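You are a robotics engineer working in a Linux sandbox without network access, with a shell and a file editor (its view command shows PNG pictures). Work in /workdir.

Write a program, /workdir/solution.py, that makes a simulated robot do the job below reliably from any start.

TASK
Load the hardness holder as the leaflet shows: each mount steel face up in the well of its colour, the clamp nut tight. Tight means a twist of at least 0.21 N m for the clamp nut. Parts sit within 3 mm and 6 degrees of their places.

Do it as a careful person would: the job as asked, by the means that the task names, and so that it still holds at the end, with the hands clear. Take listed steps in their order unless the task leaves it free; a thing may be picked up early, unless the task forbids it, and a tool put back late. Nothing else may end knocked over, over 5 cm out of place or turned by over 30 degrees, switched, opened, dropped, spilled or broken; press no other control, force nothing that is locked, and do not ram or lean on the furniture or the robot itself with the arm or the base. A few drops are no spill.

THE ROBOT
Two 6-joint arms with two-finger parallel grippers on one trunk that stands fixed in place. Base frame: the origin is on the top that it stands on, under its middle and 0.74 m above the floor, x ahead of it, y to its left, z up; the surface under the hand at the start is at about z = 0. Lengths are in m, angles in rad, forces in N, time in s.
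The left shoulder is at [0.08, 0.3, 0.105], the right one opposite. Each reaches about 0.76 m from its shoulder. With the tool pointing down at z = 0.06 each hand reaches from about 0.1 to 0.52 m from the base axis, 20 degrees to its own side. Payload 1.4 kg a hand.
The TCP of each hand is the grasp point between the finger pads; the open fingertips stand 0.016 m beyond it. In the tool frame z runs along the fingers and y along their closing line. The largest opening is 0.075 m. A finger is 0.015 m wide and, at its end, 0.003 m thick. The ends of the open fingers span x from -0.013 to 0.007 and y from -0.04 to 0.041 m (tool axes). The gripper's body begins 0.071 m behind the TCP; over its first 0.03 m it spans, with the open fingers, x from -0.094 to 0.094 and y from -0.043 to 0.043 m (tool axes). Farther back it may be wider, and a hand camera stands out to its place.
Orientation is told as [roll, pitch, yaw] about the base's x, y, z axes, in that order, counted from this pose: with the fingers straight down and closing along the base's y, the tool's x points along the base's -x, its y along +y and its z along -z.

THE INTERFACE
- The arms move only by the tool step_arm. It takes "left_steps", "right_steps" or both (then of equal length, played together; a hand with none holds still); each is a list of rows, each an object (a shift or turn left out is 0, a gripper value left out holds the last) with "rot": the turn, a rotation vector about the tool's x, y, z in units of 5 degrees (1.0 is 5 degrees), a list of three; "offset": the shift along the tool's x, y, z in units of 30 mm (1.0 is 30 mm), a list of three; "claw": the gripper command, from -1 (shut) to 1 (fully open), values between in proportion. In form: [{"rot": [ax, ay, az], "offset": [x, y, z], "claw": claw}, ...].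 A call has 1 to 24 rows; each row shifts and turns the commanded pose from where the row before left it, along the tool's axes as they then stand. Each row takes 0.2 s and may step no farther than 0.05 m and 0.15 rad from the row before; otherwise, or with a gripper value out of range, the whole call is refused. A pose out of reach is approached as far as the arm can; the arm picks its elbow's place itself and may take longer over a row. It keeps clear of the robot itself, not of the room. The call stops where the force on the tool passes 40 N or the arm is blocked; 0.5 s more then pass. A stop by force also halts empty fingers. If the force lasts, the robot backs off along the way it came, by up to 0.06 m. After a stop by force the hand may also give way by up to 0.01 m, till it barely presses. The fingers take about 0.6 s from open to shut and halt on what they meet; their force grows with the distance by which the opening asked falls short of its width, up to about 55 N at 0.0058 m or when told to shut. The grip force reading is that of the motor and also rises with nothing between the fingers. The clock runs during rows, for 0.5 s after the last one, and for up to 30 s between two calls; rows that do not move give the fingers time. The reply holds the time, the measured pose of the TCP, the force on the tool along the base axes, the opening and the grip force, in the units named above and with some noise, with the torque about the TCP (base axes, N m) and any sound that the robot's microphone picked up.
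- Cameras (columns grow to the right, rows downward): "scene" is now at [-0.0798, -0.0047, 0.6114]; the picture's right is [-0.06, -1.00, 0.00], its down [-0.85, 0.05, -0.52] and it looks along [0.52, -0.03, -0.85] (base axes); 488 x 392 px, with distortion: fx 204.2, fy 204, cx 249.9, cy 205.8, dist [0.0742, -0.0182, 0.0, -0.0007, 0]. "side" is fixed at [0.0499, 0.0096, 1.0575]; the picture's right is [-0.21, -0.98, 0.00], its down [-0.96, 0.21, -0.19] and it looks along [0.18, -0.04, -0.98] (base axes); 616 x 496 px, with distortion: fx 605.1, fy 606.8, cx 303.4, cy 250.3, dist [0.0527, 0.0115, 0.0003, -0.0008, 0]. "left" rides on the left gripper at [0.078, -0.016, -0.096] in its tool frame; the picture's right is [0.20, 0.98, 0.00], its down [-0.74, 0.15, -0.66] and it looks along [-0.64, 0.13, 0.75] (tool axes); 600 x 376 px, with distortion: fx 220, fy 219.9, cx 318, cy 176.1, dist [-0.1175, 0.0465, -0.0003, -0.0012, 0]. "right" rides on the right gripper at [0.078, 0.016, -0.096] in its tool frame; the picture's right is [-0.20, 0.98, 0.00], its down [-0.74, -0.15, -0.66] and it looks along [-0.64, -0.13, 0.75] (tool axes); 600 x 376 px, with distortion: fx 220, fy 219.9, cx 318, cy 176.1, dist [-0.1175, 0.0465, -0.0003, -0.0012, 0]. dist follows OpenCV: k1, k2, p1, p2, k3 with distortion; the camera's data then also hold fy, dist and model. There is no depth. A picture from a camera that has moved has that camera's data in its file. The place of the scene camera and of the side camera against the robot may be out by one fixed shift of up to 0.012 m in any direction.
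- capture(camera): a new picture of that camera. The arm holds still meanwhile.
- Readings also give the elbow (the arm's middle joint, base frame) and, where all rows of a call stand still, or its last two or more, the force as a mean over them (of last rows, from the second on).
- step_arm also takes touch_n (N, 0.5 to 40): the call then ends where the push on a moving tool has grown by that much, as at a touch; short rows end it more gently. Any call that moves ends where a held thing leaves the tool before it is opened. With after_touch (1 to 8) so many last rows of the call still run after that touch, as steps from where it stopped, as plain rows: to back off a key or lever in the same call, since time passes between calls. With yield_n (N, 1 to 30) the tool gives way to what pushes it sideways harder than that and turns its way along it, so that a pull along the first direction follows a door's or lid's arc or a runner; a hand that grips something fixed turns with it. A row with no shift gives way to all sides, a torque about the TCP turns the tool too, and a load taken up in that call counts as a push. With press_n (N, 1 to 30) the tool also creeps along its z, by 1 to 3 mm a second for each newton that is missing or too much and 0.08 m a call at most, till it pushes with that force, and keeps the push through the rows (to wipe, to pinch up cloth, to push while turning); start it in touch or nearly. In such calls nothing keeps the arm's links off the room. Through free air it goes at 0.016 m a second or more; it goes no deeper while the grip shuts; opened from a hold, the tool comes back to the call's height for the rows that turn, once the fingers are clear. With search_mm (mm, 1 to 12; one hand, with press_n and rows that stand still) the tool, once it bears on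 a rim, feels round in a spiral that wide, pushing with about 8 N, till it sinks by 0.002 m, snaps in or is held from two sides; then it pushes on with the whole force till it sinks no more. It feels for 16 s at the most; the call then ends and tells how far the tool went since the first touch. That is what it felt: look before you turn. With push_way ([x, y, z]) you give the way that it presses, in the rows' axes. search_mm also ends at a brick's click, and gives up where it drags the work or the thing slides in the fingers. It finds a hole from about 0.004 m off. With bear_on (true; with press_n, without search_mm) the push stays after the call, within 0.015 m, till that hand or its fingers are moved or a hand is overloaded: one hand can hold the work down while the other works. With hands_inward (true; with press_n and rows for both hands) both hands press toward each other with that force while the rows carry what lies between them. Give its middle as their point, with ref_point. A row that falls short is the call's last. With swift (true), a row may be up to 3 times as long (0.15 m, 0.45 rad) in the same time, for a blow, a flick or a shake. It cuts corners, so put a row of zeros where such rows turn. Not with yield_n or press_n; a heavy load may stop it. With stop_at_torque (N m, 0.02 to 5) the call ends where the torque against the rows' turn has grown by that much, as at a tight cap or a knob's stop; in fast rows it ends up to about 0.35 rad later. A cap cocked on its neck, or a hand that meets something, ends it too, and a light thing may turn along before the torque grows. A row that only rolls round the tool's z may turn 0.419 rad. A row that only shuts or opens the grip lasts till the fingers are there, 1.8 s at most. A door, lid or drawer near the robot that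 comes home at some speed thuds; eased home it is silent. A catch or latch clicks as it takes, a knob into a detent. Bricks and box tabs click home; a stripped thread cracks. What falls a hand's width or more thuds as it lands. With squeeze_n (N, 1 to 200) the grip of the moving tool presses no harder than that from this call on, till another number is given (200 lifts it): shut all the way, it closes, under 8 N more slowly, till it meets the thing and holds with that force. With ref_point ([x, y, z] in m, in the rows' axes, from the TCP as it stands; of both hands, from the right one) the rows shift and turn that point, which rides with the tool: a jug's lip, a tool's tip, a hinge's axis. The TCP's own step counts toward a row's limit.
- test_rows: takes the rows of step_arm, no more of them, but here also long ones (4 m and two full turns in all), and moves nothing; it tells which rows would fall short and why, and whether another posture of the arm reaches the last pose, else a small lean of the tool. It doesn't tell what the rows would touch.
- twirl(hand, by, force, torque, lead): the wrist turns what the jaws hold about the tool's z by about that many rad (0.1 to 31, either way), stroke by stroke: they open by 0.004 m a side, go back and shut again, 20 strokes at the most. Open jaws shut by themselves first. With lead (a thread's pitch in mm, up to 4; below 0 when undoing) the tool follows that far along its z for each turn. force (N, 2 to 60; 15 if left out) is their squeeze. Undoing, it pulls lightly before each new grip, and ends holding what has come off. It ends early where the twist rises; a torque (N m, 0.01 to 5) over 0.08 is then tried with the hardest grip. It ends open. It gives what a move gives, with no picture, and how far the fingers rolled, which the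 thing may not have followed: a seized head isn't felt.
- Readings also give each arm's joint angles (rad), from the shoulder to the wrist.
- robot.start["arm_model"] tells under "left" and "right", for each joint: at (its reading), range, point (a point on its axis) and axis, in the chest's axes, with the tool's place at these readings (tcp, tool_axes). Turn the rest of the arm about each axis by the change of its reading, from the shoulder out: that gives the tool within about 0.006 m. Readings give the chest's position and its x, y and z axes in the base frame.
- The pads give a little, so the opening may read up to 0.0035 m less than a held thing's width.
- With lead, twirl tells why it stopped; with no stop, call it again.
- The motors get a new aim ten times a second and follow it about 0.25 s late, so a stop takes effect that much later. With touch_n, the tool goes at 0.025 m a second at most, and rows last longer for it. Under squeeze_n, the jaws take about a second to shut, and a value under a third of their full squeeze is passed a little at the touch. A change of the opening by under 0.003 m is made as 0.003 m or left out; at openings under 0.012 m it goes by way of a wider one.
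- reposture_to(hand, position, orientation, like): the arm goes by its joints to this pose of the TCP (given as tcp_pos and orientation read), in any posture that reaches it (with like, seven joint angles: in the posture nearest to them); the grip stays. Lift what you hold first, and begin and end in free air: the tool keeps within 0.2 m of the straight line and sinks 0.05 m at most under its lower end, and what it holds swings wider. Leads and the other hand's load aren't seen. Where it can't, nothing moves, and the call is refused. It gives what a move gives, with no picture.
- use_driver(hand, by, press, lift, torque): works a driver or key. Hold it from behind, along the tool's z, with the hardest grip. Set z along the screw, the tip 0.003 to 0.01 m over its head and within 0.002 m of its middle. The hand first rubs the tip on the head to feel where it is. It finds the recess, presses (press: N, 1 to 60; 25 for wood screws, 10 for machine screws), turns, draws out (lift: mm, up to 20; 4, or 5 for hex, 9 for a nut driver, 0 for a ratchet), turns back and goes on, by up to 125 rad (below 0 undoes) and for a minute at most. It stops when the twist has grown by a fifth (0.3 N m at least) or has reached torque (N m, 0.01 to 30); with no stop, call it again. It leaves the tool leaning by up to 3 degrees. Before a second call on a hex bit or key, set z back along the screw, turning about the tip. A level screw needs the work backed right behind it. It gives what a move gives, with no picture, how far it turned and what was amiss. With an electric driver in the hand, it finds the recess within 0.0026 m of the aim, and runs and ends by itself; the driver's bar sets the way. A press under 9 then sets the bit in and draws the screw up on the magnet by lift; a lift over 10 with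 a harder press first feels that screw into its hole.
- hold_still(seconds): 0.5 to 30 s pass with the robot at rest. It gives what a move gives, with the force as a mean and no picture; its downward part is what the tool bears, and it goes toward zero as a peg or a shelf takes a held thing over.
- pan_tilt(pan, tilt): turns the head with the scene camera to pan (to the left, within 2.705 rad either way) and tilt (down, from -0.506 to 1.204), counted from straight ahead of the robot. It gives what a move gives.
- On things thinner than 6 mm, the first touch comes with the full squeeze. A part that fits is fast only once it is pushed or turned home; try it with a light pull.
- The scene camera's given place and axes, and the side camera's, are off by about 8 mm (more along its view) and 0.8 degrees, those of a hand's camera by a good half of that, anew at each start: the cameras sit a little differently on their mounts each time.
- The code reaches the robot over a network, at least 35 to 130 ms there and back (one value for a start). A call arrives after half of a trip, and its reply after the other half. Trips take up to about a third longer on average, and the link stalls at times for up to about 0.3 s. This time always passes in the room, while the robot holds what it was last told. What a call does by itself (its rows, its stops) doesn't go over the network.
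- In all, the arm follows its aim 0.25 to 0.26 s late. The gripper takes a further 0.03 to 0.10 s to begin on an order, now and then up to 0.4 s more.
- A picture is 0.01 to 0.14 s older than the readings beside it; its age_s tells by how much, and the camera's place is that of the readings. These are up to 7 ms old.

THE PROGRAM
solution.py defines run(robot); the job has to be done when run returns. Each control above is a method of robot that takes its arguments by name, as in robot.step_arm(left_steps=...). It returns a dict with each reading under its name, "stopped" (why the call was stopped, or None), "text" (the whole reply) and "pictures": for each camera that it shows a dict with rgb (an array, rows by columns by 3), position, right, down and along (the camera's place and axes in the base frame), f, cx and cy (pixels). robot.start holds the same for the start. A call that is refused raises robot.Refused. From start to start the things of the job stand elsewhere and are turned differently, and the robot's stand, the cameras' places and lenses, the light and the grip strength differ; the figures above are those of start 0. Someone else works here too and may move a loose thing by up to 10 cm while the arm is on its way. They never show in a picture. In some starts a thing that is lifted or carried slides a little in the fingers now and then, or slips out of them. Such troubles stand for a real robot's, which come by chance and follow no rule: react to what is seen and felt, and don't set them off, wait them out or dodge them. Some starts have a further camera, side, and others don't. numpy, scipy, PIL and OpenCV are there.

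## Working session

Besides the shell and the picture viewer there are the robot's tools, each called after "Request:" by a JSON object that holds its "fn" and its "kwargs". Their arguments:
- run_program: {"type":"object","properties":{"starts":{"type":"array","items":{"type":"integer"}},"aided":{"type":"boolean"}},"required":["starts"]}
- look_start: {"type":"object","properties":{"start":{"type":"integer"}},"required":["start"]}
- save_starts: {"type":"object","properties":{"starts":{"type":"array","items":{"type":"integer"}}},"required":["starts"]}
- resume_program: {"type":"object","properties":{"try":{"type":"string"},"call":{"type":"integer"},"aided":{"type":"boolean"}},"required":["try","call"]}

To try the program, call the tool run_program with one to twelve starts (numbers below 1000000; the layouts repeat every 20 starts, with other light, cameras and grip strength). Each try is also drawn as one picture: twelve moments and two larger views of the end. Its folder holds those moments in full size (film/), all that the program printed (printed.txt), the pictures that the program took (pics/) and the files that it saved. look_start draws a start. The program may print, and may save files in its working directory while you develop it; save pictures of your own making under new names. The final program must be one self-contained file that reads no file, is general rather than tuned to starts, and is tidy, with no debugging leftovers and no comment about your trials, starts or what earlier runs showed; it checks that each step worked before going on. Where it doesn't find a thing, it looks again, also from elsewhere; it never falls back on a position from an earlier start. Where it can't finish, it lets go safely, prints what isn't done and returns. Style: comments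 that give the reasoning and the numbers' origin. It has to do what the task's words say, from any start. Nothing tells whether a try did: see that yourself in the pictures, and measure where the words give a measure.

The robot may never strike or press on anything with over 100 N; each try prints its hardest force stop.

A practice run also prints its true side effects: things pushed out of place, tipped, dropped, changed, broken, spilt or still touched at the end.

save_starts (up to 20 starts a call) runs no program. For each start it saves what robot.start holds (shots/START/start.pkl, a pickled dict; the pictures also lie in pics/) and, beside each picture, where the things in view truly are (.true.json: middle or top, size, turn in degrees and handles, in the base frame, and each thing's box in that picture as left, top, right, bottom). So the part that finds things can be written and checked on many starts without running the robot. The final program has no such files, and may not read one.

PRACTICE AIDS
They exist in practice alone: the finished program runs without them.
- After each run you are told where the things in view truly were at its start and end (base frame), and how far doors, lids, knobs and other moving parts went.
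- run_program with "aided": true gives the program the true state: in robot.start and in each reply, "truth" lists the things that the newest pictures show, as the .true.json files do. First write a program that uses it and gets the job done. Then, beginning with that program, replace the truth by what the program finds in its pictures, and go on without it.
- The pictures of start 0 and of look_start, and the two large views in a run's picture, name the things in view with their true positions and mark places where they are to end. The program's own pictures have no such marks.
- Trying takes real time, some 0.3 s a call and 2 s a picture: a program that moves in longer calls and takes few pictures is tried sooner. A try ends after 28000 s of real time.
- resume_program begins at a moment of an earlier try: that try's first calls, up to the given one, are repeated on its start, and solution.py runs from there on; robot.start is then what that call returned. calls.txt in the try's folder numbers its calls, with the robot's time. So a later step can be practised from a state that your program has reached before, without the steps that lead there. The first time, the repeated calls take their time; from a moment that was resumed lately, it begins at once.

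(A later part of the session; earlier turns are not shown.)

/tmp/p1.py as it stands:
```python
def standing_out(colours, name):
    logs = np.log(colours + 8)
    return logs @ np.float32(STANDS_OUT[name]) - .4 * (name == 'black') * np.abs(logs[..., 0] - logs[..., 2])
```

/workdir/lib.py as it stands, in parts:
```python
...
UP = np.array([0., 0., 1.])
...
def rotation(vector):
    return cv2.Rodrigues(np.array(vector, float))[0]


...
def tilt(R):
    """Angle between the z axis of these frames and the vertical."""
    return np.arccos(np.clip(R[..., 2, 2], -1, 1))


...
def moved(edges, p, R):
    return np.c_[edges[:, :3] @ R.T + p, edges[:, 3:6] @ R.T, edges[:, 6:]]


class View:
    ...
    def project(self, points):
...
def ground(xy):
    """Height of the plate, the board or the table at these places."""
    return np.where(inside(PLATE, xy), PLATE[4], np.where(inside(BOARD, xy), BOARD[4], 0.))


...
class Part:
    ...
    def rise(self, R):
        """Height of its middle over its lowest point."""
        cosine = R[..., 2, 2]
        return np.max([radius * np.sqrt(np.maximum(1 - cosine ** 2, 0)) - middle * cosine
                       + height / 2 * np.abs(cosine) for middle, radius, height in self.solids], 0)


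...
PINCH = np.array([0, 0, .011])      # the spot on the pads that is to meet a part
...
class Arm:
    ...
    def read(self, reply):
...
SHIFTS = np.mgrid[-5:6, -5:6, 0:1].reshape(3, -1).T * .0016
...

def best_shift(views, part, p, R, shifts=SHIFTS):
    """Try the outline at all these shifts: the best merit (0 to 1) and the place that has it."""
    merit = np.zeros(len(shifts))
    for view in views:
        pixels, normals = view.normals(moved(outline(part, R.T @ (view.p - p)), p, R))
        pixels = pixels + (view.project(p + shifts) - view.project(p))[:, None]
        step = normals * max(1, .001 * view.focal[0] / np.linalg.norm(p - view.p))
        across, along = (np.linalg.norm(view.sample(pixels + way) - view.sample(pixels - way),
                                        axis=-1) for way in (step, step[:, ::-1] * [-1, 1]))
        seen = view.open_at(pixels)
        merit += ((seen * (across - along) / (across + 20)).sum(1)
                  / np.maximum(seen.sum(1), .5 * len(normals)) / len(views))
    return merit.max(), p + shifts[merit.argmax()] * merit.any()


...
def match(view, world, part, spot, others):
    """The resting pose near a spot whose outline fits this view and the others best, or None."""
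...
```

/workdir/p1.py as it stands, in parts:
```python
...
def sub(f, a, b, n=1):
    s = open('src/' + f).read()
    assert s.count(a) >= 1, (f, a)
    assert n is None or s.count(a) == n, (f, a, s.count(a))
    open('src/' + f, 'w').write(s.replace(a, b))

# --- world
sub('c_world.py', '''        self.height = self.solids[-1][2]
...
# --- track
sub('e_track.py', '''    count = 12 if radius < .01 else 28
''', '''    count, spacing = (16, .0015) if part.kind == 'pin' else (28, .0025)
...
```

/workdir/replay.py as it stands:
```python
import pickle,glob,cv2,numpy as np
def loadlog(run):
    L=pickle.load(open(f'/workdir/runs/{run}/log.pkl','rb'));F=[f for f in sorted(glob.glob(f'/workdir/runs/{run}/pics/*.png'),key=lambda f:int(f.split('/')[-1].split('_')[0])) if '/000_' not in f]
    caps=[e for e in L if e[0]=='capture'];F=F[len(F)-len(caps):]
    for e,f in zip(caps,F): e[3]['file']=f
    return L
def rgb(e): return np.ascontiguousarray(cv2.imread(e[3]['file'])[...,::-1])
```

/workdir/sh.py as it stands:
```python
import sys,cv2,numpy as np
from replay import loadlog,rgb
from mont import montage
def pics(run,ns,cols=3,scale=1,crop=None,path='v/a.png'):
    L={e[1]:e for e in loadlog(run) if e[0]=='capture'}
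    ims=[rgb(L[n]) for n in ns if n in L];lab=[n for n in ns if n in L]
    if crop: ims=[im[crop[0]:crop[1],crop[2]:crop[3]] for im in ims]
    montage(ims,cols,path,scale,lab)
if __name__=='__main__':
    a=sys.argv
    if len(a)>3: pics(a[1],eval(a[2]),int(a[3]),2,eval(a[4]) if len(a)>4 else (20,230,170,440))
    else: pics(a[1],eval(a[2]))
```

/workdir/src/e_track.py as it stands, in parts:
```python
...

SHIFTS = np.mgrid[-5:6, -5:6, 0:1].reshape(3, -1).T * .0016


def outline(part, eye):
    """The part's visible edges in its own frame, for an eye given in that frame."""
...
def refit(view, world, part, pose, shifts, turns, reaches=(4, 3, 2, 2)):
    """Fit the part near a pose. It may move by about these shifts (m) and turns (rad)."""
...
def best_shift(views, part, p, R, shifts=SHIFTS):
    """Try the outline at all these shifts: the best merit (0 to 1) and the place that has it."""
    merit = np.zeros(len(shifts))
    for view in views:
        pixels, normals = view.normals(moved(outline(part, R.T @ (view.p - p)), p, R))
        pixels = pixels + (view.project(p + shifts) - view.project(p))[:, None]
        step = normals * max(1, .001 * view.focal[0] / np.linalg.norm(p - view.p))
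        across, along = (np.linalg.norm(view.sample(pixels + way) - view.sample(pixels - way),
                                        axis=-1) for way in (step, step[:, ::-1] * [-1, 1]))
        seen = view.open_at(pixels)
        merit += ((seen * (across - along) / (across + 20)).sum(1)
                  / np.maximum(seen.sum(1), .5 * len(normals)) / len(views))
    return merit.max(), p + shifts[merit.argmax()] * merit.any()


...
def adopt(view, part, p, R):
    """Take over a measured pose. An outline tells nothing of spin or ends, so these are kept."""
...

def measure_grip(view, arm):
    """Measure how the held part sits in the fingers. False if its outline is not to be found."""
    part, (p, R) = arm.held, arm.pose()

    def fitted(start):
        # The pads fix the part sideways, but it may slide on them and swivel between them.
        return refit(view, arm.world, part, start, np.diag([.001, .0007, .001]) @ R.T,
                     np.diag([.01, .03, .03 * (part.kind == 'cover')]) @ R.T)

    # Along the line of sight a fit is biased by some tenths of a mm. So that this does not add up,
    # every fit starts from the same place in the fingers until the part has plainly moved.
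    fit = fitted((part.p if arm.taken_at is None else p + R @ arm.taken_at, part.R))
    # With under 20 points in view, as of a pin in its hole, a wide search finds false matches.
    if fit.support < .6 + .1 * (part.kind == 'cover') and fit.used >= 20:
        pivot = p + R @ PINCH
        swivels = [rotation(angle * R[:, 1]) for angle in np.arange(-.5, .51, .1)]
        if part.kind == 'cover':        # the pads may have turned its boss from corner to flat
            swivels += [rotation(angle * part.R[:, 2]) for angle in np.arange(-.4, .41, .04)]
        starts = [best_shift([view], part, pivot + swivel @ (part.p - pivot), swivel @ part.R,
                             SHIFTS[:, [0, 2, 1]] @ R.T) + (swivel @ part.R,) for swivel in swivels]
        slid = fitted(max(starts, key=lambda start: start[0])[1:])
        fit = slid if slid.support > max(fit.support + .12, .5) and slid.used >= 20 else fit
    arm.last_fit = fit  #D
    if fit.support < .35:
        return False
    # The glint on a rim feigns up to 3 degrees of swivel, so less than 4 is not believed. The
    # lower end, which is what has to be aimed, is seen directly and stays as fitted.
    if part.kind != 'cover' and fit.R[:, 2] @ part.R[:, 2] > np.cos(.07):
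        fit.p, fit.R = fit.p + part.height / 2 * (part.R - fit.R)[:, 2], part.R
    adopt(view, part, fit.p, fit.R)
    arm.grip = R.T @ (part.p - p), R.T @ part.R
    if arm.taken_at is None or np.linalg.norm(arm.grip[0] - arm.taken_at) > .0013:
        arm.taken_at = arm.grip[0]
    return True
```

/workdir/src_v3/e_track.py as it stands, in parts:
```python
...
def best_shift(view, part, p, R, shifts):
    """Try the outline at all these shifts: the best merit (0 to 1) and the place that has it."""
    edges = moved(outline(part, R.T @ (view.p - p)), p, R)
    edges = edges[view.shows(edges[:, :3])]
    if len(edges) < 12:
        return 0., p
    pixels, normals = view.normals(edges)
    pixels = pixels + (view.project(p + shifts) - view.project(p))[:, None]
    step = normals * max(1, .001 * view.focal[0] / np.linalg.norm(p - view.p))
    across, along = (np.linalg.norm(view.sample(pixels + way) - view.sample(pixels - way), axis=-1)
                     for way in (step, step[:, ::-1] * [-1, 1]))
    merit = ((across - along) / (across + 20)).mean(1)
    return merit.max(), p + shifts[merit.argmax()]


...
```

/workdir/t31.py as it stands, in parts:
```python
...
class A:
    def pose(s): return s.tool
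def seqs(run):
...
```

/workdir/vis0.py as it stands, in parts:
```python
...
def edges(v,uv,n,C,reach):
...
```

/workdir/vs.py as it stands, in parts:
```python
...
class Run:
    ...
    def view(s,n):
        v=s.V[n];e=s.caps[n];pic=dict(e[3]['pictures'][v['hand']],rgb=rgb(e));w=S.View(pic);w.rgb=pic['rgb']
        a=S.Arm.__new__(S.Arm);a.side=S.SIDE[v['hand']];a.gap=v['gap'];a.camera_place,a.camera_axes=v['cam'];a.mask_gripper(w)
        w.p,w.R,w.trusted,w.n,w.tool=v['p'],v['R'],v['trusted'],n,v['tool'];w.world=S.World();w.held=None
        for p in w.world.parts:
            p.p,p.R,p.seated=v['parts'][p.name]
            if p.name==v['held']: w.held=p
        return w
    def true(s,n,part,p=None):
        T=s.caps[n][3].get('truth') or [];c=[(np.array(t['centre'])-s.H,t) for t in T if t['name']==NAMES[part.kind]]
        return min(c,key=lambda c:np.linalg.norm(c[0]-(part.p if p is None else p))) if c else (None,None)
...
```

```bash
cd /workdir && export OMP_NUM_THREADS=1 OPENBLAS_NUM_THREADS=1 && python3 sh.py 021_start106 '[367,369,371,374,376,378,390,404,424]' 3 && cp v/a.png v/b.png && python3 sh.py 021_start115 '[523,527,531,534,536,538,549,553,556]' 3
```

```text
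(no output)
```

View /workdir/v/b.png

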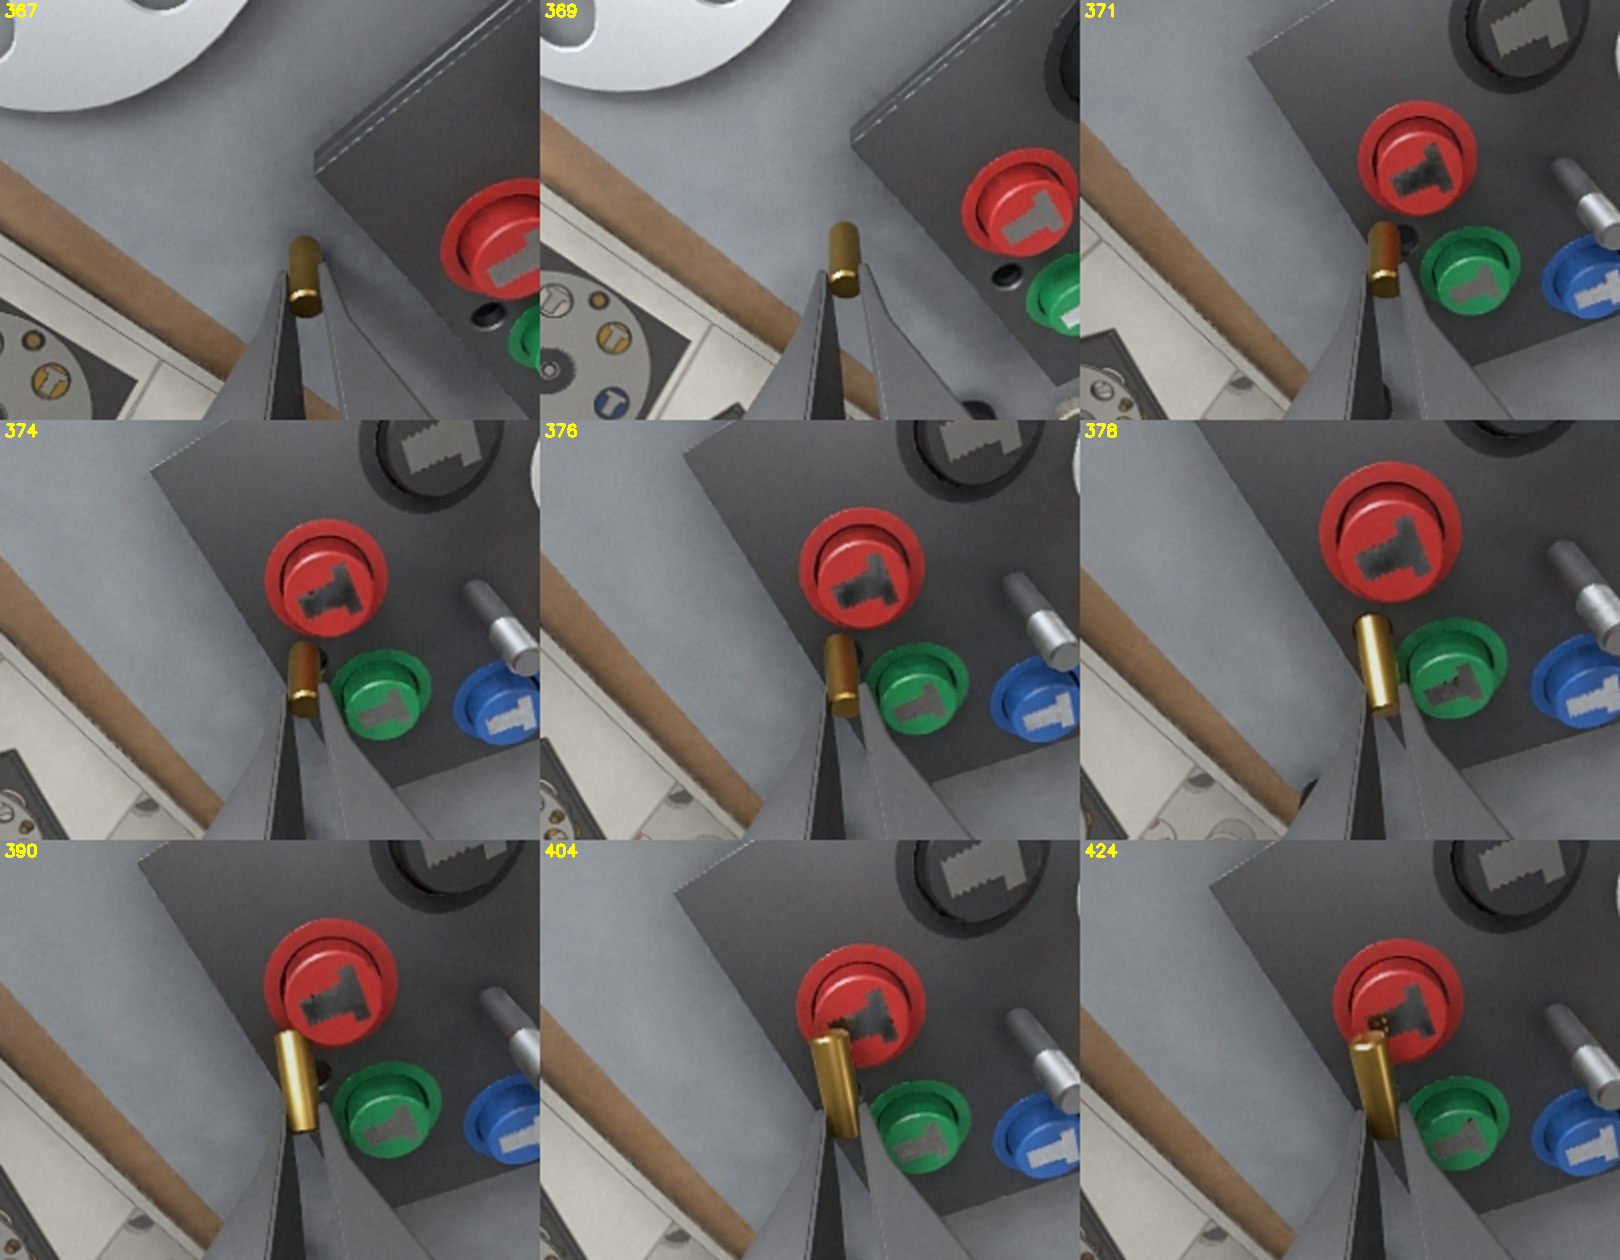

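View /workdir/v/a.png

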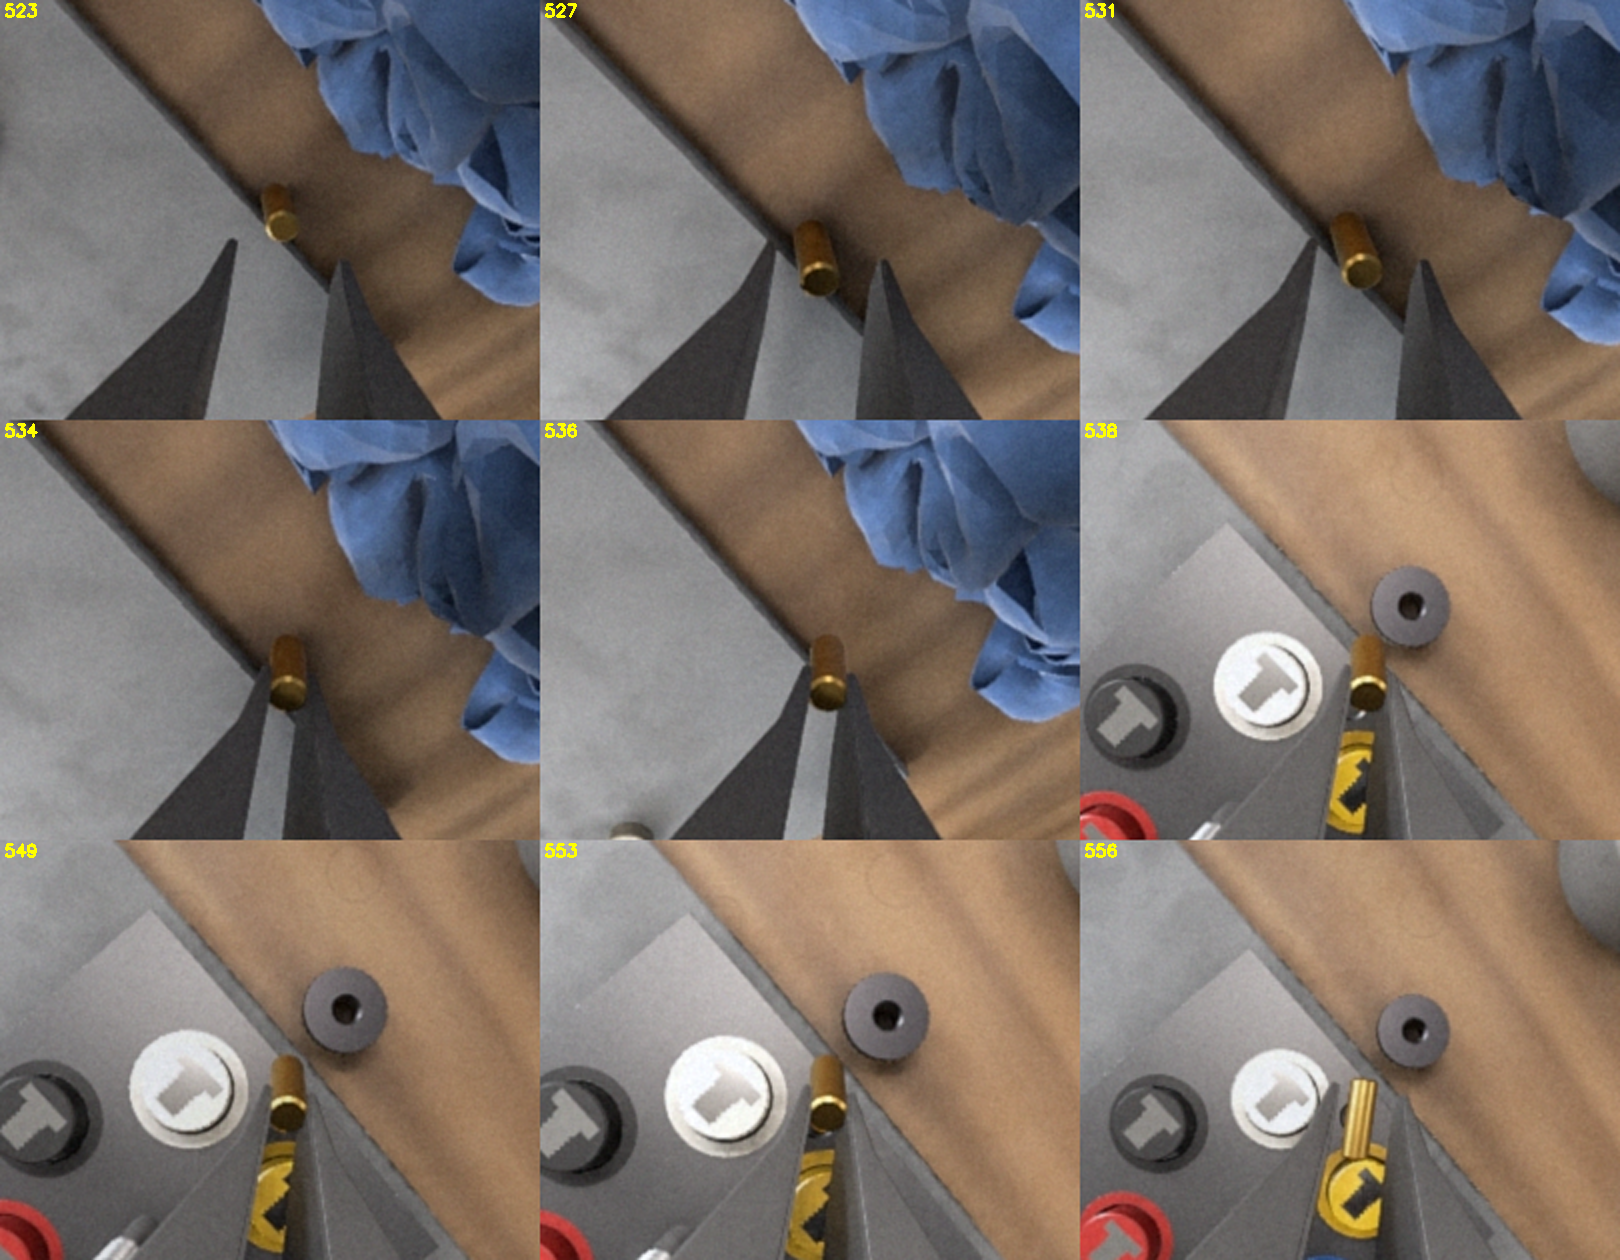

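```bash
cd /workdir && cat > t39.py <<'EOF'
"""stats on feel lines: support, grip jumps, errors against truth"""
import re,glob,sys,collections,numpy as np
np.set_printoptions(precision=2,suppress=True,linewidth=200)
S=collections.defaultdict(list);C=collections.defaultdict(list)
for f in sorted(sum([glob.glob(f'runs/{r}_*/out.txt') for r in sys.argv[1:]],[])):
    prev=None;L=open(f).read().split('\n')
    for i,l in enumerate(L):
        m=re.match(r'(\d+)\s+feel (\w+) \((\S+) (\S+) (\S+) T(\d+) y\S+\).*true\((\S+) (\S+) (\S+) T(\d+).*sup (\S+) grip \[(.*?)\]',l)
        if 'shut' in l: prev=None;k=0
        c=re.match(r'(\d+)\s+check (\S+) (\d+)',l)
        if c and 'SEATED' in L[i+1]: C[L[i+1].split()[2]].append((float(c[2]),int(c[3])))
        if not m: continue
        n,name=m[1],m[2];e=np.array([float(m[j]) for j in (3,4,5)]);t=np.array([float(m[j]) for j in (7,8,9)]);g=np.array(m[12].split(),float);sup=float(m[11])
        kind={'first':'pin','second':'pin','window':'cover','clamp':'nut','washer':'washer'}.get(name,name)
        rim={'pin':46,'cover':0,'nut':0,'washer':0}.get(kind,39)
        inseat=np.hypot(*e[:2])<75 and e[2]<rim
        S[kind,inseat].append(sup)
        if prev is not None and (np.linalg.norm(g-prev[0])>3 or np.linalg.norm((e-t)-prev[1])>4.5): print(f[5:-8],n,name,'grip',prev[0],'->',g,'err',prev[1],'->',e-t,'T',m[6],m[10],'sup',sup)
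        prev=(g,e-t)
for k in sorted(S):
    a=np.array(S[k]);print(k,len(a),'pct',np.percentile(a,[1,5,10,25,50]),'<.5: %.3f <.6: %.3f'%((a<.5).mean(),(a<.6).mean()))
for k in sorted(C):
    a=np.array(C[k]);print(k,len(a),'sup',np.percentile(a[:,0],[0,5,25,50]),'used',np.percentile(a[:,1],[0,5,25,50]),'prod',np.percentile(a.prod(1),[0,5,25,50]))
EOF
python3 t39.py 020 021
```

```text
020_start85 140 black grip [ 1.9 -0.1 17.7] -> [ 1.8  0.1 17.3] err [ 0.6  2.1 -0.2] -> [-0.1 -2.3 -1.6] T 1 1 sup 0.85
020_start85 373 white grip [-3.9 -0.3 14.6] -> [-2.6 -0.3 18.7] err [-0.8  0.1  1.5] -> [ 2.5  0.3 -0.5] T 23 3 sup 0.59
020_start85 377 white grip [-2.6 -0.3 18.7] -> [-6.3 -0.1 20.5] err [ 2.5  0.3 -0.5] -> [-0.4 -0.5 -4.7] T 18 22 sup 0.79
021_start106 255 yellow grip [-3.9  0.1 16.8] -> [-5.8  0.3 21.5] err [0.6 0.9 2.1] -> [ 0.   0.5 -2.7] T 25 23 sup 0.85
021_start106 369 first grip [-1.3 -0.  20.4] -> [-1.2 -0.1 20.4] err [ 0.2 -0.1  0.1] -> [0.5 0.6 9.7] T 0 1 sup 0.42
021_start106 378 first grip [-1.  -0.4 20.4] -> [-1.3  0.  20.4] err [0.3 2.  9. ] -> [1.2 8.  6.5] T 4 32 sup 0.41
021_start109 356 window grip [-1.1 -0.3 14. ] -> [-1.2 -0.2 17.5] err [-0.9 -2.  -1.6] -> [-0.3 -0.3  0.4] T 1 1 sup 0.84
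021_start113 453 clamp grip [-3.  -0.3 12.4] -> [-5.7 -0.2 17.6] err [-1.  -0.1  1.4] -> [ 1.5  3.  -3.3] T 29 26 sup 0.55
021_start113 456 clamp grip [-5.7 -0.2 17.6] -> [ 1.6 -0.8  8.1] err [ 1.5  3.  -3.3] -> [-4.1 -4.7  4.9] T 58 23 sup 0.63
021_start115 538 second grip [-6.4 -0.  19.2] -> [-6.4 -0.  19.2] err [ 3.8 -4.9 -0.8] -> [ 5.7  3.8 -4.2] T 1 29 sup 0.0
('black', np.False_) 163 pct [0.61 0.68 0.73 0.77 0.84] <.5: 0.000 <.6: 0.012
('black', np.True_) 53 pct [0.56 0.64 0.67 0.79 0.88] <.5: 0.000 <.6: 0.038
('blue', np.False_) 147 pct [0.7  0.77 0.81 0.86 0.91] <.5: 0.000 <.6: 0.000
('blue', np.True_) 43 pct [0.79 0.85 0.91 0.94 0.96] <.5: 0.000 <.6: 0.000
('cover', np.False_) 146 pct [0.76 0.77 0.78 0.8  0.82] <.5: 0.000 <.6: 0.000
('green', np.False_) 189 pct [0.65 0.72 0.76 0.83 0.89] <.5: 0.000 <.6: 0.005
('green', np.True_) 53 pct [0.58 0.69 0.74 0.81 0.91] <.5: 0.000 <.6: 0.038
('nut', np.False_) 136 pct [0.47 0.65 0.67 0.72 0.78] <.5: 0.015 <.6: 0.022
('pin', np.False_) 324 pct [0.   0.41 0.62 0.75 0.87] <.5: 0.074 <.6: 0.096
('pin', np.True_) 96 pct [0.   0.   0.   0.   0.47] <.5: 0.510 <.6: 0.531
('red', np.False_) 150 pct [0.65 0.71 0.76 0.84 0.89] <.5: 0.000 <.6: 0.000
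('red', np.True_) 45 pct [0.77 0.78 0.83 0.89 0.95] <.5: 0.000 <.6: 0.000
('washer', np.False_) 127 pct [0.6  0.63 0.68 0.72 0.77] <.5: 0.000 <.6: 0.008
('white', np.False_) 152 pct [0.57 0.7  0.73 0.79 0.84] <.5: 0.000 <.6: 0.013
('white', np.True_) 49 pct [0.6  0.66 0.72 0.8  0.84] <.5: 0.000 <.6: 0.020
('yellow', np.False_) 197 pct [0.68 0.75 0.78 0.85 0.9 ] <.5: 0.000 <.6: 0.000
('yellow', np.True_) 49 pct [0.69 0.82 0.84 0.89 0.94] <.5: 0.000 <.6: 0.020
black 43 sup [0.55 0.58 0.66 0.7 ] used [26. 28. 28. 30.] prod [15.4  16.86 19.8  21.28]
blue 42 sup [0.67 0.74 0.81 0.84] used [19.   23.05 28.   30.  ] prod [15.96 19.36 22.47 24.77]
clamp 28 sup [0.56 0.61 0.66 0.72] used [42. 42. 45. 46.] prod [23.52 26.21 28.98 32.66]
first 18 sup [0.64 0.65 0.7  0.77] used [16.  17.7 30.5 34. ] prod [12.32 14.7  22.18 25.55]
green 41 sup [0.7  0.74 0.85 0.88] used [16. 18. 28. 30.] prod [14.72 17.46 23.68 26.04]
red 42 sup [0.65 0.66 0.74 0.81] used [19. 20. 30. 30.] prod [16.06 16.74 21.6  22.95]
second 18 sup [0.56 0.58 0.68 0.73] used [13.  14.7 30.  33. ] prod [ 8.4   8.88 20.89 23.6 ]
washer 15 sup [0.59 0.6  0.64 0.71] used [37. 37. 38. 42.] prod [21.83 22.51 26.57 27.72]
white 42 sup [0.57 0.6  0.68 0.72] used [20.  26.1 30.  30. ] prod [17.7  18.01 19.52 21.72]
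window 15 sup [0.81 0.82 0.85 0.86] used [109.  109.7 118.  119. ] prod [ 92.65  94.02  99.12 104.72]
yellow 42 sup [0.65 0.73 0.8  0.82] used [19.   23.05 28.   30.  ] prod [17.29 19.69 22.09 25.12]
```

```bash
cd /workdir && cp -r src src_v4 && cat > p10.py <<'EOF'
exec(open('p1.py').read().split('# --- world')[0])
sub('e_track.py', '''        pixels, normals = view.normals(moved(outline(part, R.T @ (view.p - p)), p, R))
        pixels = pixels + (view.project(p + shifts) - view.project(p))[:, None]
''', '''        edges = moved(outline(part, R.T @ (view.p - p)), p, R)
        pixels, normals = view.project(edges[:, :3] + shifts[:, None]), view.normals(edges)[1]
''')
s=open('src/e_track.py').read()
a=s.index('def measure_grip')
s=s[:a]+'''def measure_grip(view, arm):
    """Measure how the held part sits in the fingers. False if its outline is not to be found."""
    part, (p, R) = arm.held, arm.pose()
    pinch = p + R @ PINCH

    def fitted(*start):
        # The pads fix the part sideways, but it may slide on them and swivel between them.
        fit = refit(view, arm.world, part, start, np.diag([.001, .0007, .001]) @ R.T,
                    np.diag([.01, .03, .03 * (part.kind == 'cover')]) @ R.T)
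        fit.score = fit.support * min(fit.used / 24, 1)
        return fit

    def odds(place, axes):
        """Small slides and swivels are likelier than large ones, and it is still on the pads."""
        offset = (pinch - place) @ axes
        astray = np.linalg.norm(offset - np.clip(offset[2], -part.height / 2, part.height / 2) * UP)
        return (astray < .014) * (1 - 8 * np.linalg.norm(place - part.p)
                                  - .1 * np.linalg.norm(axes[:, 2] - part.R[:, 2]))

    # Along the line of sight a fit is biased by some tenths of a mm. So that this does not add up,
    # every fit starts from the same place in the fingers until the part has plainly moved.
    fit = fitted(part.p if arm.taken_at is None else p + R @ arm.taken_at, part.R)
    # So little shows of a pin in its hole that a wide search would find false matches.
    sunk = part.p[2] - part.rise(part.R) < ground(part.p) - .002 and fit.used < 20
    if fit.score < .6 + .1 * (part.kind == 'cover') and not sunk:
        swivels = [rotation(angle * R[:, 1]) for angle in np.arange(-1.6, 1.61, .1)]
        if part.kind == 'cover':        # the pads may have turned its boss from corner to flat
            swivels += [rotation(angle * part.R[:, 2]) for angle in np.arange(-.4, .41, .04)]
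        starts = [best_shift([view], part, pinch + swivel @ (part.p - pinch), swivel @ part.R,
                             SLIDES @ R.T) + (swivel @ part.R,) for swivel in swivels]
        starts.sort(key=lambda start: -start[0] * odds(*start[1:]))
        slid = max((fitted(*start[1:]) for start in starts[:6]),
                   key=lambda slid: slid.score * odds(slid.p, slid.R))
        fit = slid if slid.score * odds(slid.p, slid.R) > max(fit.score + .07, .45) else fit
    arm.last_fit = fit  #D
    if fit.support < .35:
        return sunk
    # The glint on a rim feigns up to 3 degrees of swivel, so less than 4 is not believed. The
    # lower end, which is what has to be aimed, is seen directly and stays as fitted.
    if part.kind != 'cover' and fit.R[:, 2] @ part.R[:, 2] > np.cos(.07):
        fit.p, fit.R = fit.p + part.height / 2 * (part.R - fit.R)[:, 2], part.R
    adopt(view, part, fit.p, fit.R)
    arm.grip = R.T @ (part.p - p), R.T @ part.R
    if arm.taken_at is None or np.linalg.norm(arm.grip[0] - arm.taken_at) > .0013:
        arm.taken_at = arm.grip[0]
    return sunk or fit.score > .52


'''
s=s.replace("SHIFTS = np.mgrid[-5:6, -5:6, 0:1].reshape(3, -1).T * .0016\n","SHIFTS = np.mgrid[-5:6, -5:6, 0:1].reshape(3, -1).T * .0016        # over the ground\nSLIDES = np.mgrid[-9:10, 0:1, -9:10].reshape(3, -1).T * .0015      # over the pads\n")
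open('src/e_track.py','w').write(s)
EOF
python3 p10.py && ./build.sh && cat > t40.py <<'EOF'
"""real troubled grips: replay"""
import sys,time
from t31 import *
for run,lo,hi in (('021_start106',367,428),('021_start115',534,553),('021_start113',449,456),('020_start85',369,380),('021_start106',249,258)):
    R=Run(run);a=A();part=None
    for n in sorted(R.V):
        if not lo<=n<=hi or not R.V[n]['held']: continue
        v=R.view(n);a.tool=p,T=v.tool;a.world=v.world;h=v.held
        if part is None: a.grip=(T.T@(h.p-p),T.T@h.R);a.taken_at=None
        h.p,h.R=p+T@a.grip[0],T@a.grip[1];h.steel='seen';a.held=part=h
        t0=time.time();ok=S.measure_grip(v,a);c,t=R.true(n,h)
        print(run,n,h.name,ok,'err',(h.p-c)*1e3,'T %.0f %.0f'%(np.degrees(S.tilt(h.R)),t['tilt']),'sup %.2f %d'%(a.last_fit.support,a.last_fit.used),a.grip[0]*1e3,'%.2fs'%(time.time()-t0))
EOF
export OMP_NUM_THREADS=1 OPENBLAS_NUM_THREADS=1; python3 t40.py
```

```text
021_start106 367 first guide pin True err [ 0.2 -0.1  0.1] T 0 0 sup 0.95 16 [-1.3 -0.  20.4] 0.01s
021_start106 369 first guide pin True err [ 1.6  2.  -3.5] T 0 1 sup 0.97 25 [-2.9 -0.5 33.6] 0.14s
021_start106 371 first guide pin True err [ 1.   1.7 -2.9] T 1 1 sup 0.90 26 [-3.  -0.4 33.6] 0.01s
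021_start106 374 first guide pin True err [ 0.8  1.1 -3.2] T 1 1 sup 0.84 17 [-2.8 -0.9 33.5] 0.00s
021_start106 376 first guide pin True err [ 1.7  3.4 -4.1] T 1 9 sup 0.65 17 [-2.8 -1.1 33.5] 0.00s
021_start106 378 first guide pin True err [ 2.4 10.1 -6.7] T 4 32 sup 0.70 13 [-2.9 -0.4 33.7] 0.01s
021_start106 382 first guide pin True err [ 2.7 10.1 -7.5] T 0 36 sup 0.64 16 [-2.8 -0.4 33.7] 0.00s
021_start106 384 first guide pin True err [ 2.7 10.1 -7.8] T 1 36 sup 0.63 16 [-2.8 -0.4 33.7] 0.00s
021_start106 388 first guide pin True err [  3.6  12.2 -10.4] T 1 49 sup 0.51 14 [-2.9 -0.4 33.7] 0.00s
021_start106 390 first guide pin True err [ 3.6 12.6 -9.8] T 1 49 sup 0.63 12 [-3.  -0.4 33.6] 0.00s
021_start106 394 first guide pin True err [  3.9  13.3 -12.9] T 1 62 sup 0.38 18 [-2.8 -0.5 33.7] 0.00s
021_start106 396 first guide pin True err [  4.4  15.1 -16. ] T 1 78 sup 0.37 11 [-3.  -0.5 33.5] 0.00s
021_start106 402 first guide pin True err [  4.6  15.1 -16.4] T 0 78 sup 0.33 15 [-3.  -0.5 33.5] 0.00s
021_start106 404 first guide pin True err [  4.7  15.1 -16.4] T 0 78 sup 0.40 11 [-3.  -0.5 33.5] 0.00s
021_start106 408 first guide pin True err [  5.1  14.9 -16.2] T 0 78 sup 0.43 13 [-2.9 -0.8 33.5] 0.00s
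021_start106 410 first guide pin True err [  5.4  14.7 -15.9] T 0 78 sup 0.33 13 [-2.9 -0.8 33.5] 0.00s
021_start106 412 first guide pin True err [  5.   15.  -17.6] T 1 85 sup 0.24 9 [-2.9 -0.8 33.5] 0.00s
021_start106 416 first guide pin True err [  5.9  14.8 -18. ] T 0 86 sup 0.53 17 [-3.  -0.8 33.4] 0.00s
021_start106 418 first guide pin True err [  4.4  15.2 -18.3] T 0 86 sup 0.38 9 [-2.9 -0.6 33.6] 0.00s
021_start106 422 first guide pin True err [  4.9  15.5 -17.5] T 0 86 sup 0.41 17 [-3.  -0.6 33.4] 0.00s
021_start106 424 first guide pin True err [  4.8  15.  -17.6] T 0 86 sup 0.30 11 [-3.  -0.6 33.4] 0.01s
021_start106 426 first guide pin True err [  5.1  15.1 -18.3] T 0 88 sup 0.41 7 [-2.9 -0.6 33.5] 0.01s
021_start106 428 first guide pin True err [  5.1  15.7 -19.7] T 0 91 sup 0.35 6 [-3.  -0.4 33.6] 0.01s
021_start115 534 second guide pin True err [ 2.  -1.3 -7.2] T 11 11 sup 0.66 20 [-1.9  0.1 27.1] 0.15s
021_start115 536 second guide pin True err [ 1.2  0.6 -7.8] T 11 11 sup 0.76 19 [-1.6  0.5 27.1] 0.00s
021_start115 538 second guide pin True err [-2.5 -1.7 -6.7] T 41 29 sup 0.67 25 [ 0.1  0.7 27. ] 0.13s
021_start115 541 second guide pin True err [-2.5 -1.5 -7.5] T 40 28 sup 0.61 24 [ 0.2  0.5 27.2] 0.01s
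021_start115 543 second guide pin True err [-2.1 -1.  -6.9] T 40 28 sup 0.60 25 [-0.1  0.5 27. ] 0.01s
021_start115 547 second guide pin True err [-2.7 -1.3 -7.4] T 41 29 sup 0.70 24 [ 0.1  0.4 27.2] 0.01s
021_start115 549 second guide pin True err [-1.9 -1.4 -7.6] T 40 29 sup 0.61 25 [ 0.1  0.5 27.1] 0.00s
021_start115 551 second guide pin True err [-2.3 -1.5 -7.4] T 41 30 sup 0.69 25 [-0.1  0.5 27.1] 0.00s
021_start115 553 second guide pin True err [-1.7 -1.1 -7.2] T 42 30 sup 0.63 26 [-0.   0.4 26.9] 0.00s
021_start113 449 clamp nut True err [-3.7 -5.3  4.3] T 40 25 sup 0.79 33 [ 2.9 -0.1  8.6] 0.12s
021_start113 451 clamp nut True err [-2.3 -5.5  4.9] T 40 25 sup 0.60 34 [ 1.9 -1.8  8.2] 0.12s
021_start113 453 clamp nut True err [-3.7 -4.4  4.6] T 40 26 sup 0.72 34 [ 2.1 -2.   8.7] 0.00s
021_start113 456 clamp nut True err [-4.1 -5.6  4.1] T 46 23 sup 0.69 33 [ 2.4 -1.5  8.7] 0.00s
020_start85 371 white mount True err [-3.4  0.1  4.9] T 17 3 sup 0.70 25 [-3.5 -0.3 10.3] 0.16s
020_start85 373 white mount True err [-1.8 -0.2  0. ] T 5 3 sup 0.68 23 [-5.3 -0.2 15.3] 0.15s
020_start85 377 white mount True err [-0.7 -0.3  0.5] T 28 22 sup 0.61 23 [-4.9 -0.2 15.5] 0.15s
020_start85 379 white mount True err [-1.4 -0.4  0.3] T 11 5 sup 0.73 23 [-5.4 -0.1 15.4] 0.02s
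021_start106 253 yellow mount True err [0.6 0.9 2.1] T 25 23 sup 0.87 23 [-3.9  0.1 16.8] 0.02s
021_start106 255 yellow mount True err [ 0.   0.6 -2.5] T 25 23 sup 0.85 24 [-5.6  0.3 21.3] 0.15s
021_start106 257 yellow mount True err [ 0.1  1.3 -3.9] T 17 14 sup 0.78 24 [-5.6  0.1 21.1] 0.02s
```

```bash
cd /workdir && cat > p11.py <<'EOF'
exec(open('p1.py').read().split('# --- world')[0])
sub('e_track.py', '''def best_shift(views, part, p, R, shifts=SHIFTS):
    """Try the outline at all these shifts: the best merit (0 to 1) and the place that has it."""
''', '''def best_shift(views, part, p, R, shifts=SHIFTS, odds=1):
    """Try the outline at all these shifts: the best merit (0 to 1) and the place that has it."""
''')
sub('e_track.py', '''        merit += ((seen * (across - along) / (across + 20)).sum(1)
                  / np.maximum(seen.sum(1), .5 * len(normals)) / len(views))
''', '''        merit += (odds * (seen * (across - along) / (across + 20)).sum(1)
                  / np.maximum(seen.sum(1), .5 * len(normals)) / len(views))
''')
s=open('src/e_track.py').read()
a=s.index('def measure_grip')
s=s[:a]+'''def measure_grip(view, arm):
    """Measure how the held part sits in the fingers. If that is unsure, mark it as ill held."""
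    part, (p, R) = arm.held, arm.pose()
    pinch = p + R @ PINCH

    def fitted(*start):
        # The pads fix the part sideways, but it may slide on them and swivel between them.
        return refit(view, arm.world, part, start, np.diag([.001, .0007, .001]) @ R.T,
                     np.diag([.01, .03, .03 * (part.kind == 'cover')]) @ R.T)

    # Along the line of sight a fit is biased by some tenths of a mm. So that this does not add up,
    # every fit starts from the same place in the fingers until the part has plainly moved.
    fit = fitted(part.p if arm.taken_at is None else p + R @ arm.taken_at, part.R)
    # So little shows of a pin in its hole that a wide search would find false matches.
    sunk = part.p[2] - part.rise(part.R) < ground(part.p) - .002 and fit.used < 20
    if fit.support < .6 + .1 * (part.kind == 'cover') and not sunk:
        swivels = [rotation(angle * R[:, 1]) for angle in np.arange(-1.6, 1.61, .1)]
        if part.kind == 'cover':        # the pads may have turned its boss from corner to flat
            swivels += [rotation(angle * part.R[:, 2]) for angle in np.arange(-.4, .41, .04)]
        # One view hardly tells a slide along its line of sight; a downward one is likeliest.
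        slides = SLIDES @ R.T
        odds = 1 - np.linalg.norm(slides * [25, 25, 5], axis=1)
        starts = [best_shift([view], part, pinch + swivel @ (part.p - pinch), swivel @ part.R, slides,
                             odds - .05 * np.linalg.norm(swivel - np.eye(3))) + (swivel @ part.R,)
                  for swivel in swivels]
        starts.sort(key=lambda start: -start[0])
        for slid in (fitted(*start[1:]) for start in starts[:3]):
            if slid.support > max(fit.support + .12, .5) and slid.used >= 16:
                fit = slid
        # Only the wide cover shows well enough how far off it is to be trusted after a slide.
        slid = np.linalg.norm(fit.p - part.p) > .004 or fit.R[:, 2] @ part.R[:, 2] < np.cos(.2)
        part.ill_held |= fit.support < .45 or (slid and part.kind != 'cover')
    arm.last_fit = fit  #D
    if fit.support < .35:
        return
    # The glint on a rim feigns up to 3 degrees of swivel, so less than 4 is not believed. The
    # lower end, which is what has to be aimed, is seen directly and stays as fitted.
    if part.kind != 'cover' and fit.R[:, 2] @ part.R[:, 2] > np.cos(.07):
        fit.p, fit.R = fit.p + part.height / 2 * (part.R - fit.R)[:, 2], part.R
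    adopt(view, part, fit.p, fit.R)
    arm.grip = R.T @ (part.p - p), R.T @ part.R
    if arm.taken_at is None or np.linalg.norm(arm.grip[0] - arm.taken_at) > .0013:
        arm.taken_at = arm.grip[0]


'''
open('src/e_track.py','w').write(s)
EOF
python3 p11.py && ./build.sh empty.py && cp lib.py /tmp/lib_dev.py && ./build.sh && sed -i 's/t0=time.time();ok=S.measure_grip(v,a)/t0=time.time();h.ill_held=False;S.measure_grip(v,a);ok=h.ill_held/' t40.py && export OMP_NUM_THREADS=1 OPENBLAS_NUM_THREADS=1; python3 t40.py | awk '{print}' | cut -c1-140
cat > t41.py <<'EOF'
"""false ill-held alarms in replay"""
from t31 import *
def one(run):
    R,Q=seqs(run);rows=[]
    for q in Q:
        a=A();part=None
        for k,n in enumerate(q[:16]):
            v=R.view(n);a.tool=p,T=v.tool;a.world=v.world;h=v.held
            if part is None: a.grip=(T.T@(h.p-p),T.T@h.R);a.taken_at=None
            h.p,h.R=p+T@a.grip[0],T@a.grip[1];h.steel='seen';a.held=part=h;h.ill_held=False;g=a.grip
            S.measure_grip(v,a);c,t=R.true(n,h)
            rows.append(h.ill_held)
            if h.ill_held: print(run,n,k,h.name,(h.p*1e3).round(),'err',c is not None and (h.p-c)*1e3,'T %.0f %.0f'%(np.degrees(S.tilt(h.R)),t['tilt'] if t else -1),'sup %.2f %d'%(a.last_fit.support,a.last_fit.used),g[0]*1e3,a.grip[0]*1e3,flush=True);break
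    return len(Q)
runs=[r[5:] for r in sorted(glob.glob('runs/019_*')+glob.glob('runs/020_*')+glob.glob('runs/021_*')) if not r.endswith(('63','72'))]
with mp.Pool(2) as P: print(sum(P.map(one,runs)),'carries')
EOF
time python3 t41.py
```

```text
021_start106 367 first guide pin False err [ 0.2 -0.1  0.1] T 0 0 sup 0.95 16 [-1.3 -0.  20.4] 0.01s
021_start106 369 first guide pin True err [ 0.7  0.8 -0.8] T 0 1 sup 0.97 25 [-1.5 -0.2 30.9] 0.13s
021_start106 371 first guide pin False err [ 0.4  0.3 -0.4] T 1 1 sup 0.90 25 [-1.5 -0.2 31. ] 0.01s
021_start106 374 first guide pin False err [-0.  -0.1 -0.7] T 1 1 sup 0.90 25 [-1.4 -0.4 31. ] 0.01s
021_start106 376 first guide pin False err [ 1.2  2.2 -1.2] T 1 9 sup 0.64 25 [-1.4 -1.  30.7] 0.01s
021_start106 378 first guide pin False err [ 1.8  8.7 -3.9] T 4 32 sup 0.59 13 [-1.5 -0.2 30.9] 0.01s
021_start106 382 first guide pin False err [ 2.3  8.8 -4.7] T 0 36 sup 0.46 17 [-1.4 -0.3 30.9] 0.01s
021_start106 384 first guide pin False err [ 2.1  8.9 -4.9] T 1 36 sup 0.45 17 [-1.5 -0.2 30.8] 0.01s
021_start106 388 first guide pin False err [ 2.9 11.  -7.6] T 1 49 sup 0.55 15 [-1.5 -0.1 30.9] 0.01s
021_start106 390 first guide pin False err [ 2.8 11.2 -7.1] T 1 49 sup 0.54 13 [-1.5 -0.1 30.9] 0.01s
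021_start106 394 first guide pin False err [  3.3  12.  -10.2] T 1 62 sup 0.40 18 [-1.3 -0.2 31. ] 0.01s
021_start106 396 first guide pin False err [  4.   13.7 -13.3] T 1 78 sup 0.44 13 [-1.4 -0.4 30.8] 0.01s
021_start106 402 first guide pin False err [  4.1  13.7 -13.6] T 0 78 sup 0.25 17 [-1.4 -0.4 30.8] 0.01s
021_start106 404 first guide pin False err [  3.9  13.8 -13.8] T 0 78 sup 0.53 14 [-1.5 -0.1 30.9] 0.01s
021_start106 408 first guide pin False err [  4.3  13.6 -13.7] T 0 78 sup 0.37 15 [-1.4 -0.4 30.9] 0.01s
021_start106 410 first guide pin False err [  4.6  13.3 -13.3] T 0 78 sup 0.32 15 [-1.4 -0.4 30.9] 0.01s
021_start106 412 first guide pin False err [  4.3  13.7 -14.9] T 1 85 sup 0.45 11 [-1.5 -0.5 30.8] 0.01s
021_start106 416 first guide pin True err [  5.   13.7 -15.3] T 0 86 sup 0.40 25 [-1.7 -0.3 30.7] 0.13s
021_start106 418 first guide pin False err [  3.9  13.9 -15.4] T 0 86 sup 0.51 11 [-1.5 -0.4 30.7] 0.01s
021_start106 422 first guide pin False err [  4.3  14.2 -14.8] T 0 86 sup 0.50 17 [-1.6 -0.4 30.7] 0.01s
021_start106 424 first guide pin False err [  4.   13.7 -14.9] T 0 86 sup 0.36 13 [-1.6 -0.2 30.8] 0.01s
021_start106 426 first guide pin False err [  4.5  13.8 -15.6] T 0 88 sup 0.56 9 [-1.5 -0.3 30.8] 0.01s
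021_start106 428 first guide pin False err [  4.6  14.4 -16.9] T 0 91 sup 0.64 7 [-1.6 -0.3 30.7] 0.01s
021_start115 534 second guide pin True err [ 2.  -1.3 -7.2] T 11 11 sup 0.66 20 [-1.9  0.1 27.1] 0.14s
021_start115 536 second guide pin False err [ 1.2  0.6 -7.8] T 11 11 sup 0.76 19 [-1.6  0.5 27.1] 0.01s
021_start115 538 second guide pin False err [-0.9 -0.9 -7.9] T 29 29 sup 0.70 19 [-2.   0.4 27. ] 0.00s
021_start115 541 second guide pin False err [-1.  -0.4 -8.7] T 29 28 sup 0.78 19 [-1.9  0.4 27. ] 0.01s
021_start115 543 second guide pin False err [-1.1  0.  -7.9] T 29 28 sup 0.86 19 [-1.8  0.7 27. ] 0.01s
021_start115 547 second guide pin False err [-1.4 -0.1 -8.5] T 29 29 sup 0.76 19 [-1.9  0.5 27. ] 0.00s
021_start115 549 second guide pin False err [-0.8 -0.3 -8.6] T 29 29 sup 0.86 19 [-1.8  0.7 27. ] 0.01s
021_start115 551 second guide pin False err [-1.4 -0.3 -8.3] T 30 30 sup 0.90 17 [-1.8  0.8 26.9] 0.01s
021_start115 553 second guide pin False err [-1.1 -0.1 -8.2] T 30 30 sup 0.82 17 [-1.5  0.8 27. ] 0.01s
021_start113 449 clamp nut True err [-1.9 -2.5  2.7] T 51 25 sup 0.68 32 [-0.3 -0.3 10.7] 0.12s
021_start113 451 clamp nut False err [-1.8 -2.7  2.9] T 52 25 sup 0.67 32 [-0.5 -0.9 10.5] 0.01s
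021_start113 453 clamp nut False err [-2.6 -1.6  3. ] T 51 26 sup 0.62 32 [-0.4 -0.7 10.6] 0.00s
021_start113 456 clamp nut False err [-2.9 -2.7  2.7] T 57 23 sup 0.64 31 [-0.1 -0.5 10.8] 0.01s
020_start85 371 white mount False err [-1.   0.2  1.4] T 0 3 sup 0.70 19 [-4.1 -0.4 14.5] 0.04s
020_start85 373 white mount False err [-2.1  0.3  1.3] T 0 3 sup 0.67 20 [-4.6 -0.7 14.2] 0.02s
020_start85 377 white mount False err [0.  0.1 1.5] T 23 22 sup 0.63 20 [-3.8 -0.4 14.8] 0.02s
020_start85 379 white mount False err [-0.1 -0.2  1.8] T 5 5 sup 0.64 22 [-3.4 -0.2 15. ] 0.02s
021_start106 253 yellow mount False err [0.6 0.9 2.1] T 25 23 sup 0.87 23 [-3.9  0.1 16.8] 0.02s
021_start106 255 yellow mount True err [ 0.   0.6 -2.5] T 25 23 sup 0.85 24 [-5.6  0.3 21.3] 0.14s
021_start106 257 yellow mount False err [ 0.1  1.3 -3.9] T 17 14 sup 0.78 24 [-5.6  0.1 21.1] 0.02s
019_start66 150 3 green mount [119.  43.  28.] err [-1.5  4.3 -3.3] T 35 17 sup 0.72 27 [-4.2 -1.9 17.1] [-5.4 -1.6 19. ]
020_start84 567 0 second guide pin [-67.  -9.  36.] err [-0.4  3.5 -0.3] T 90 90 sup 0.30 9 [-1.6  0.  15.9] [-1.6  0.  15.9]
021_start106 255 1 yellow mount [  3. 344.  41.] err [ 0.   0.6 -2.5] T 25 23 sup 0.85 24 [-3.9  0.1 16.8] [-5.6  0.3 21.3]
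021_start106 369 1 first guide pin [106. -58.  42.] err [ 0.7  0.8 -0.8] T 0 1 sup 0.97 25 [-1.3 -0.  20.4] [-1.5 -0.2 30.9]
021_start118 406 2 washer [-13.  -2.  81.] err [-3.2  0.2 -6.7] T 41 1 sup 0.79 25 [ 1.1  0.1 11.9] [-4.3  0.3 20. ]
021_start113 406 8 washer [-0.  0. 67.] err [-0.  -0.8 -1.6] T 40 6 sup 0.88 19 [-0.9  0.2 10.1] [-0.1 -0.2 11.3]
021_start113 449 0 clamp nut [ 3. 50. 57.] err [-1.9 -2.5  2.7] T 51 25 sup 0.68 32 [-3.1 -0.  12.4] [-0.3 -0.3 10.7]
021_start115 534 0 second guide pin [ 55. 340.  12.] err [ 2.  -1.3 -7.2] T 11 11 sup 0.66 20 [-6.4  0.  19.2] [-1.9  0.1 27.1]
369 carries
real	0m41.364s
user	1m0.311s
sys	0m9.486s
```

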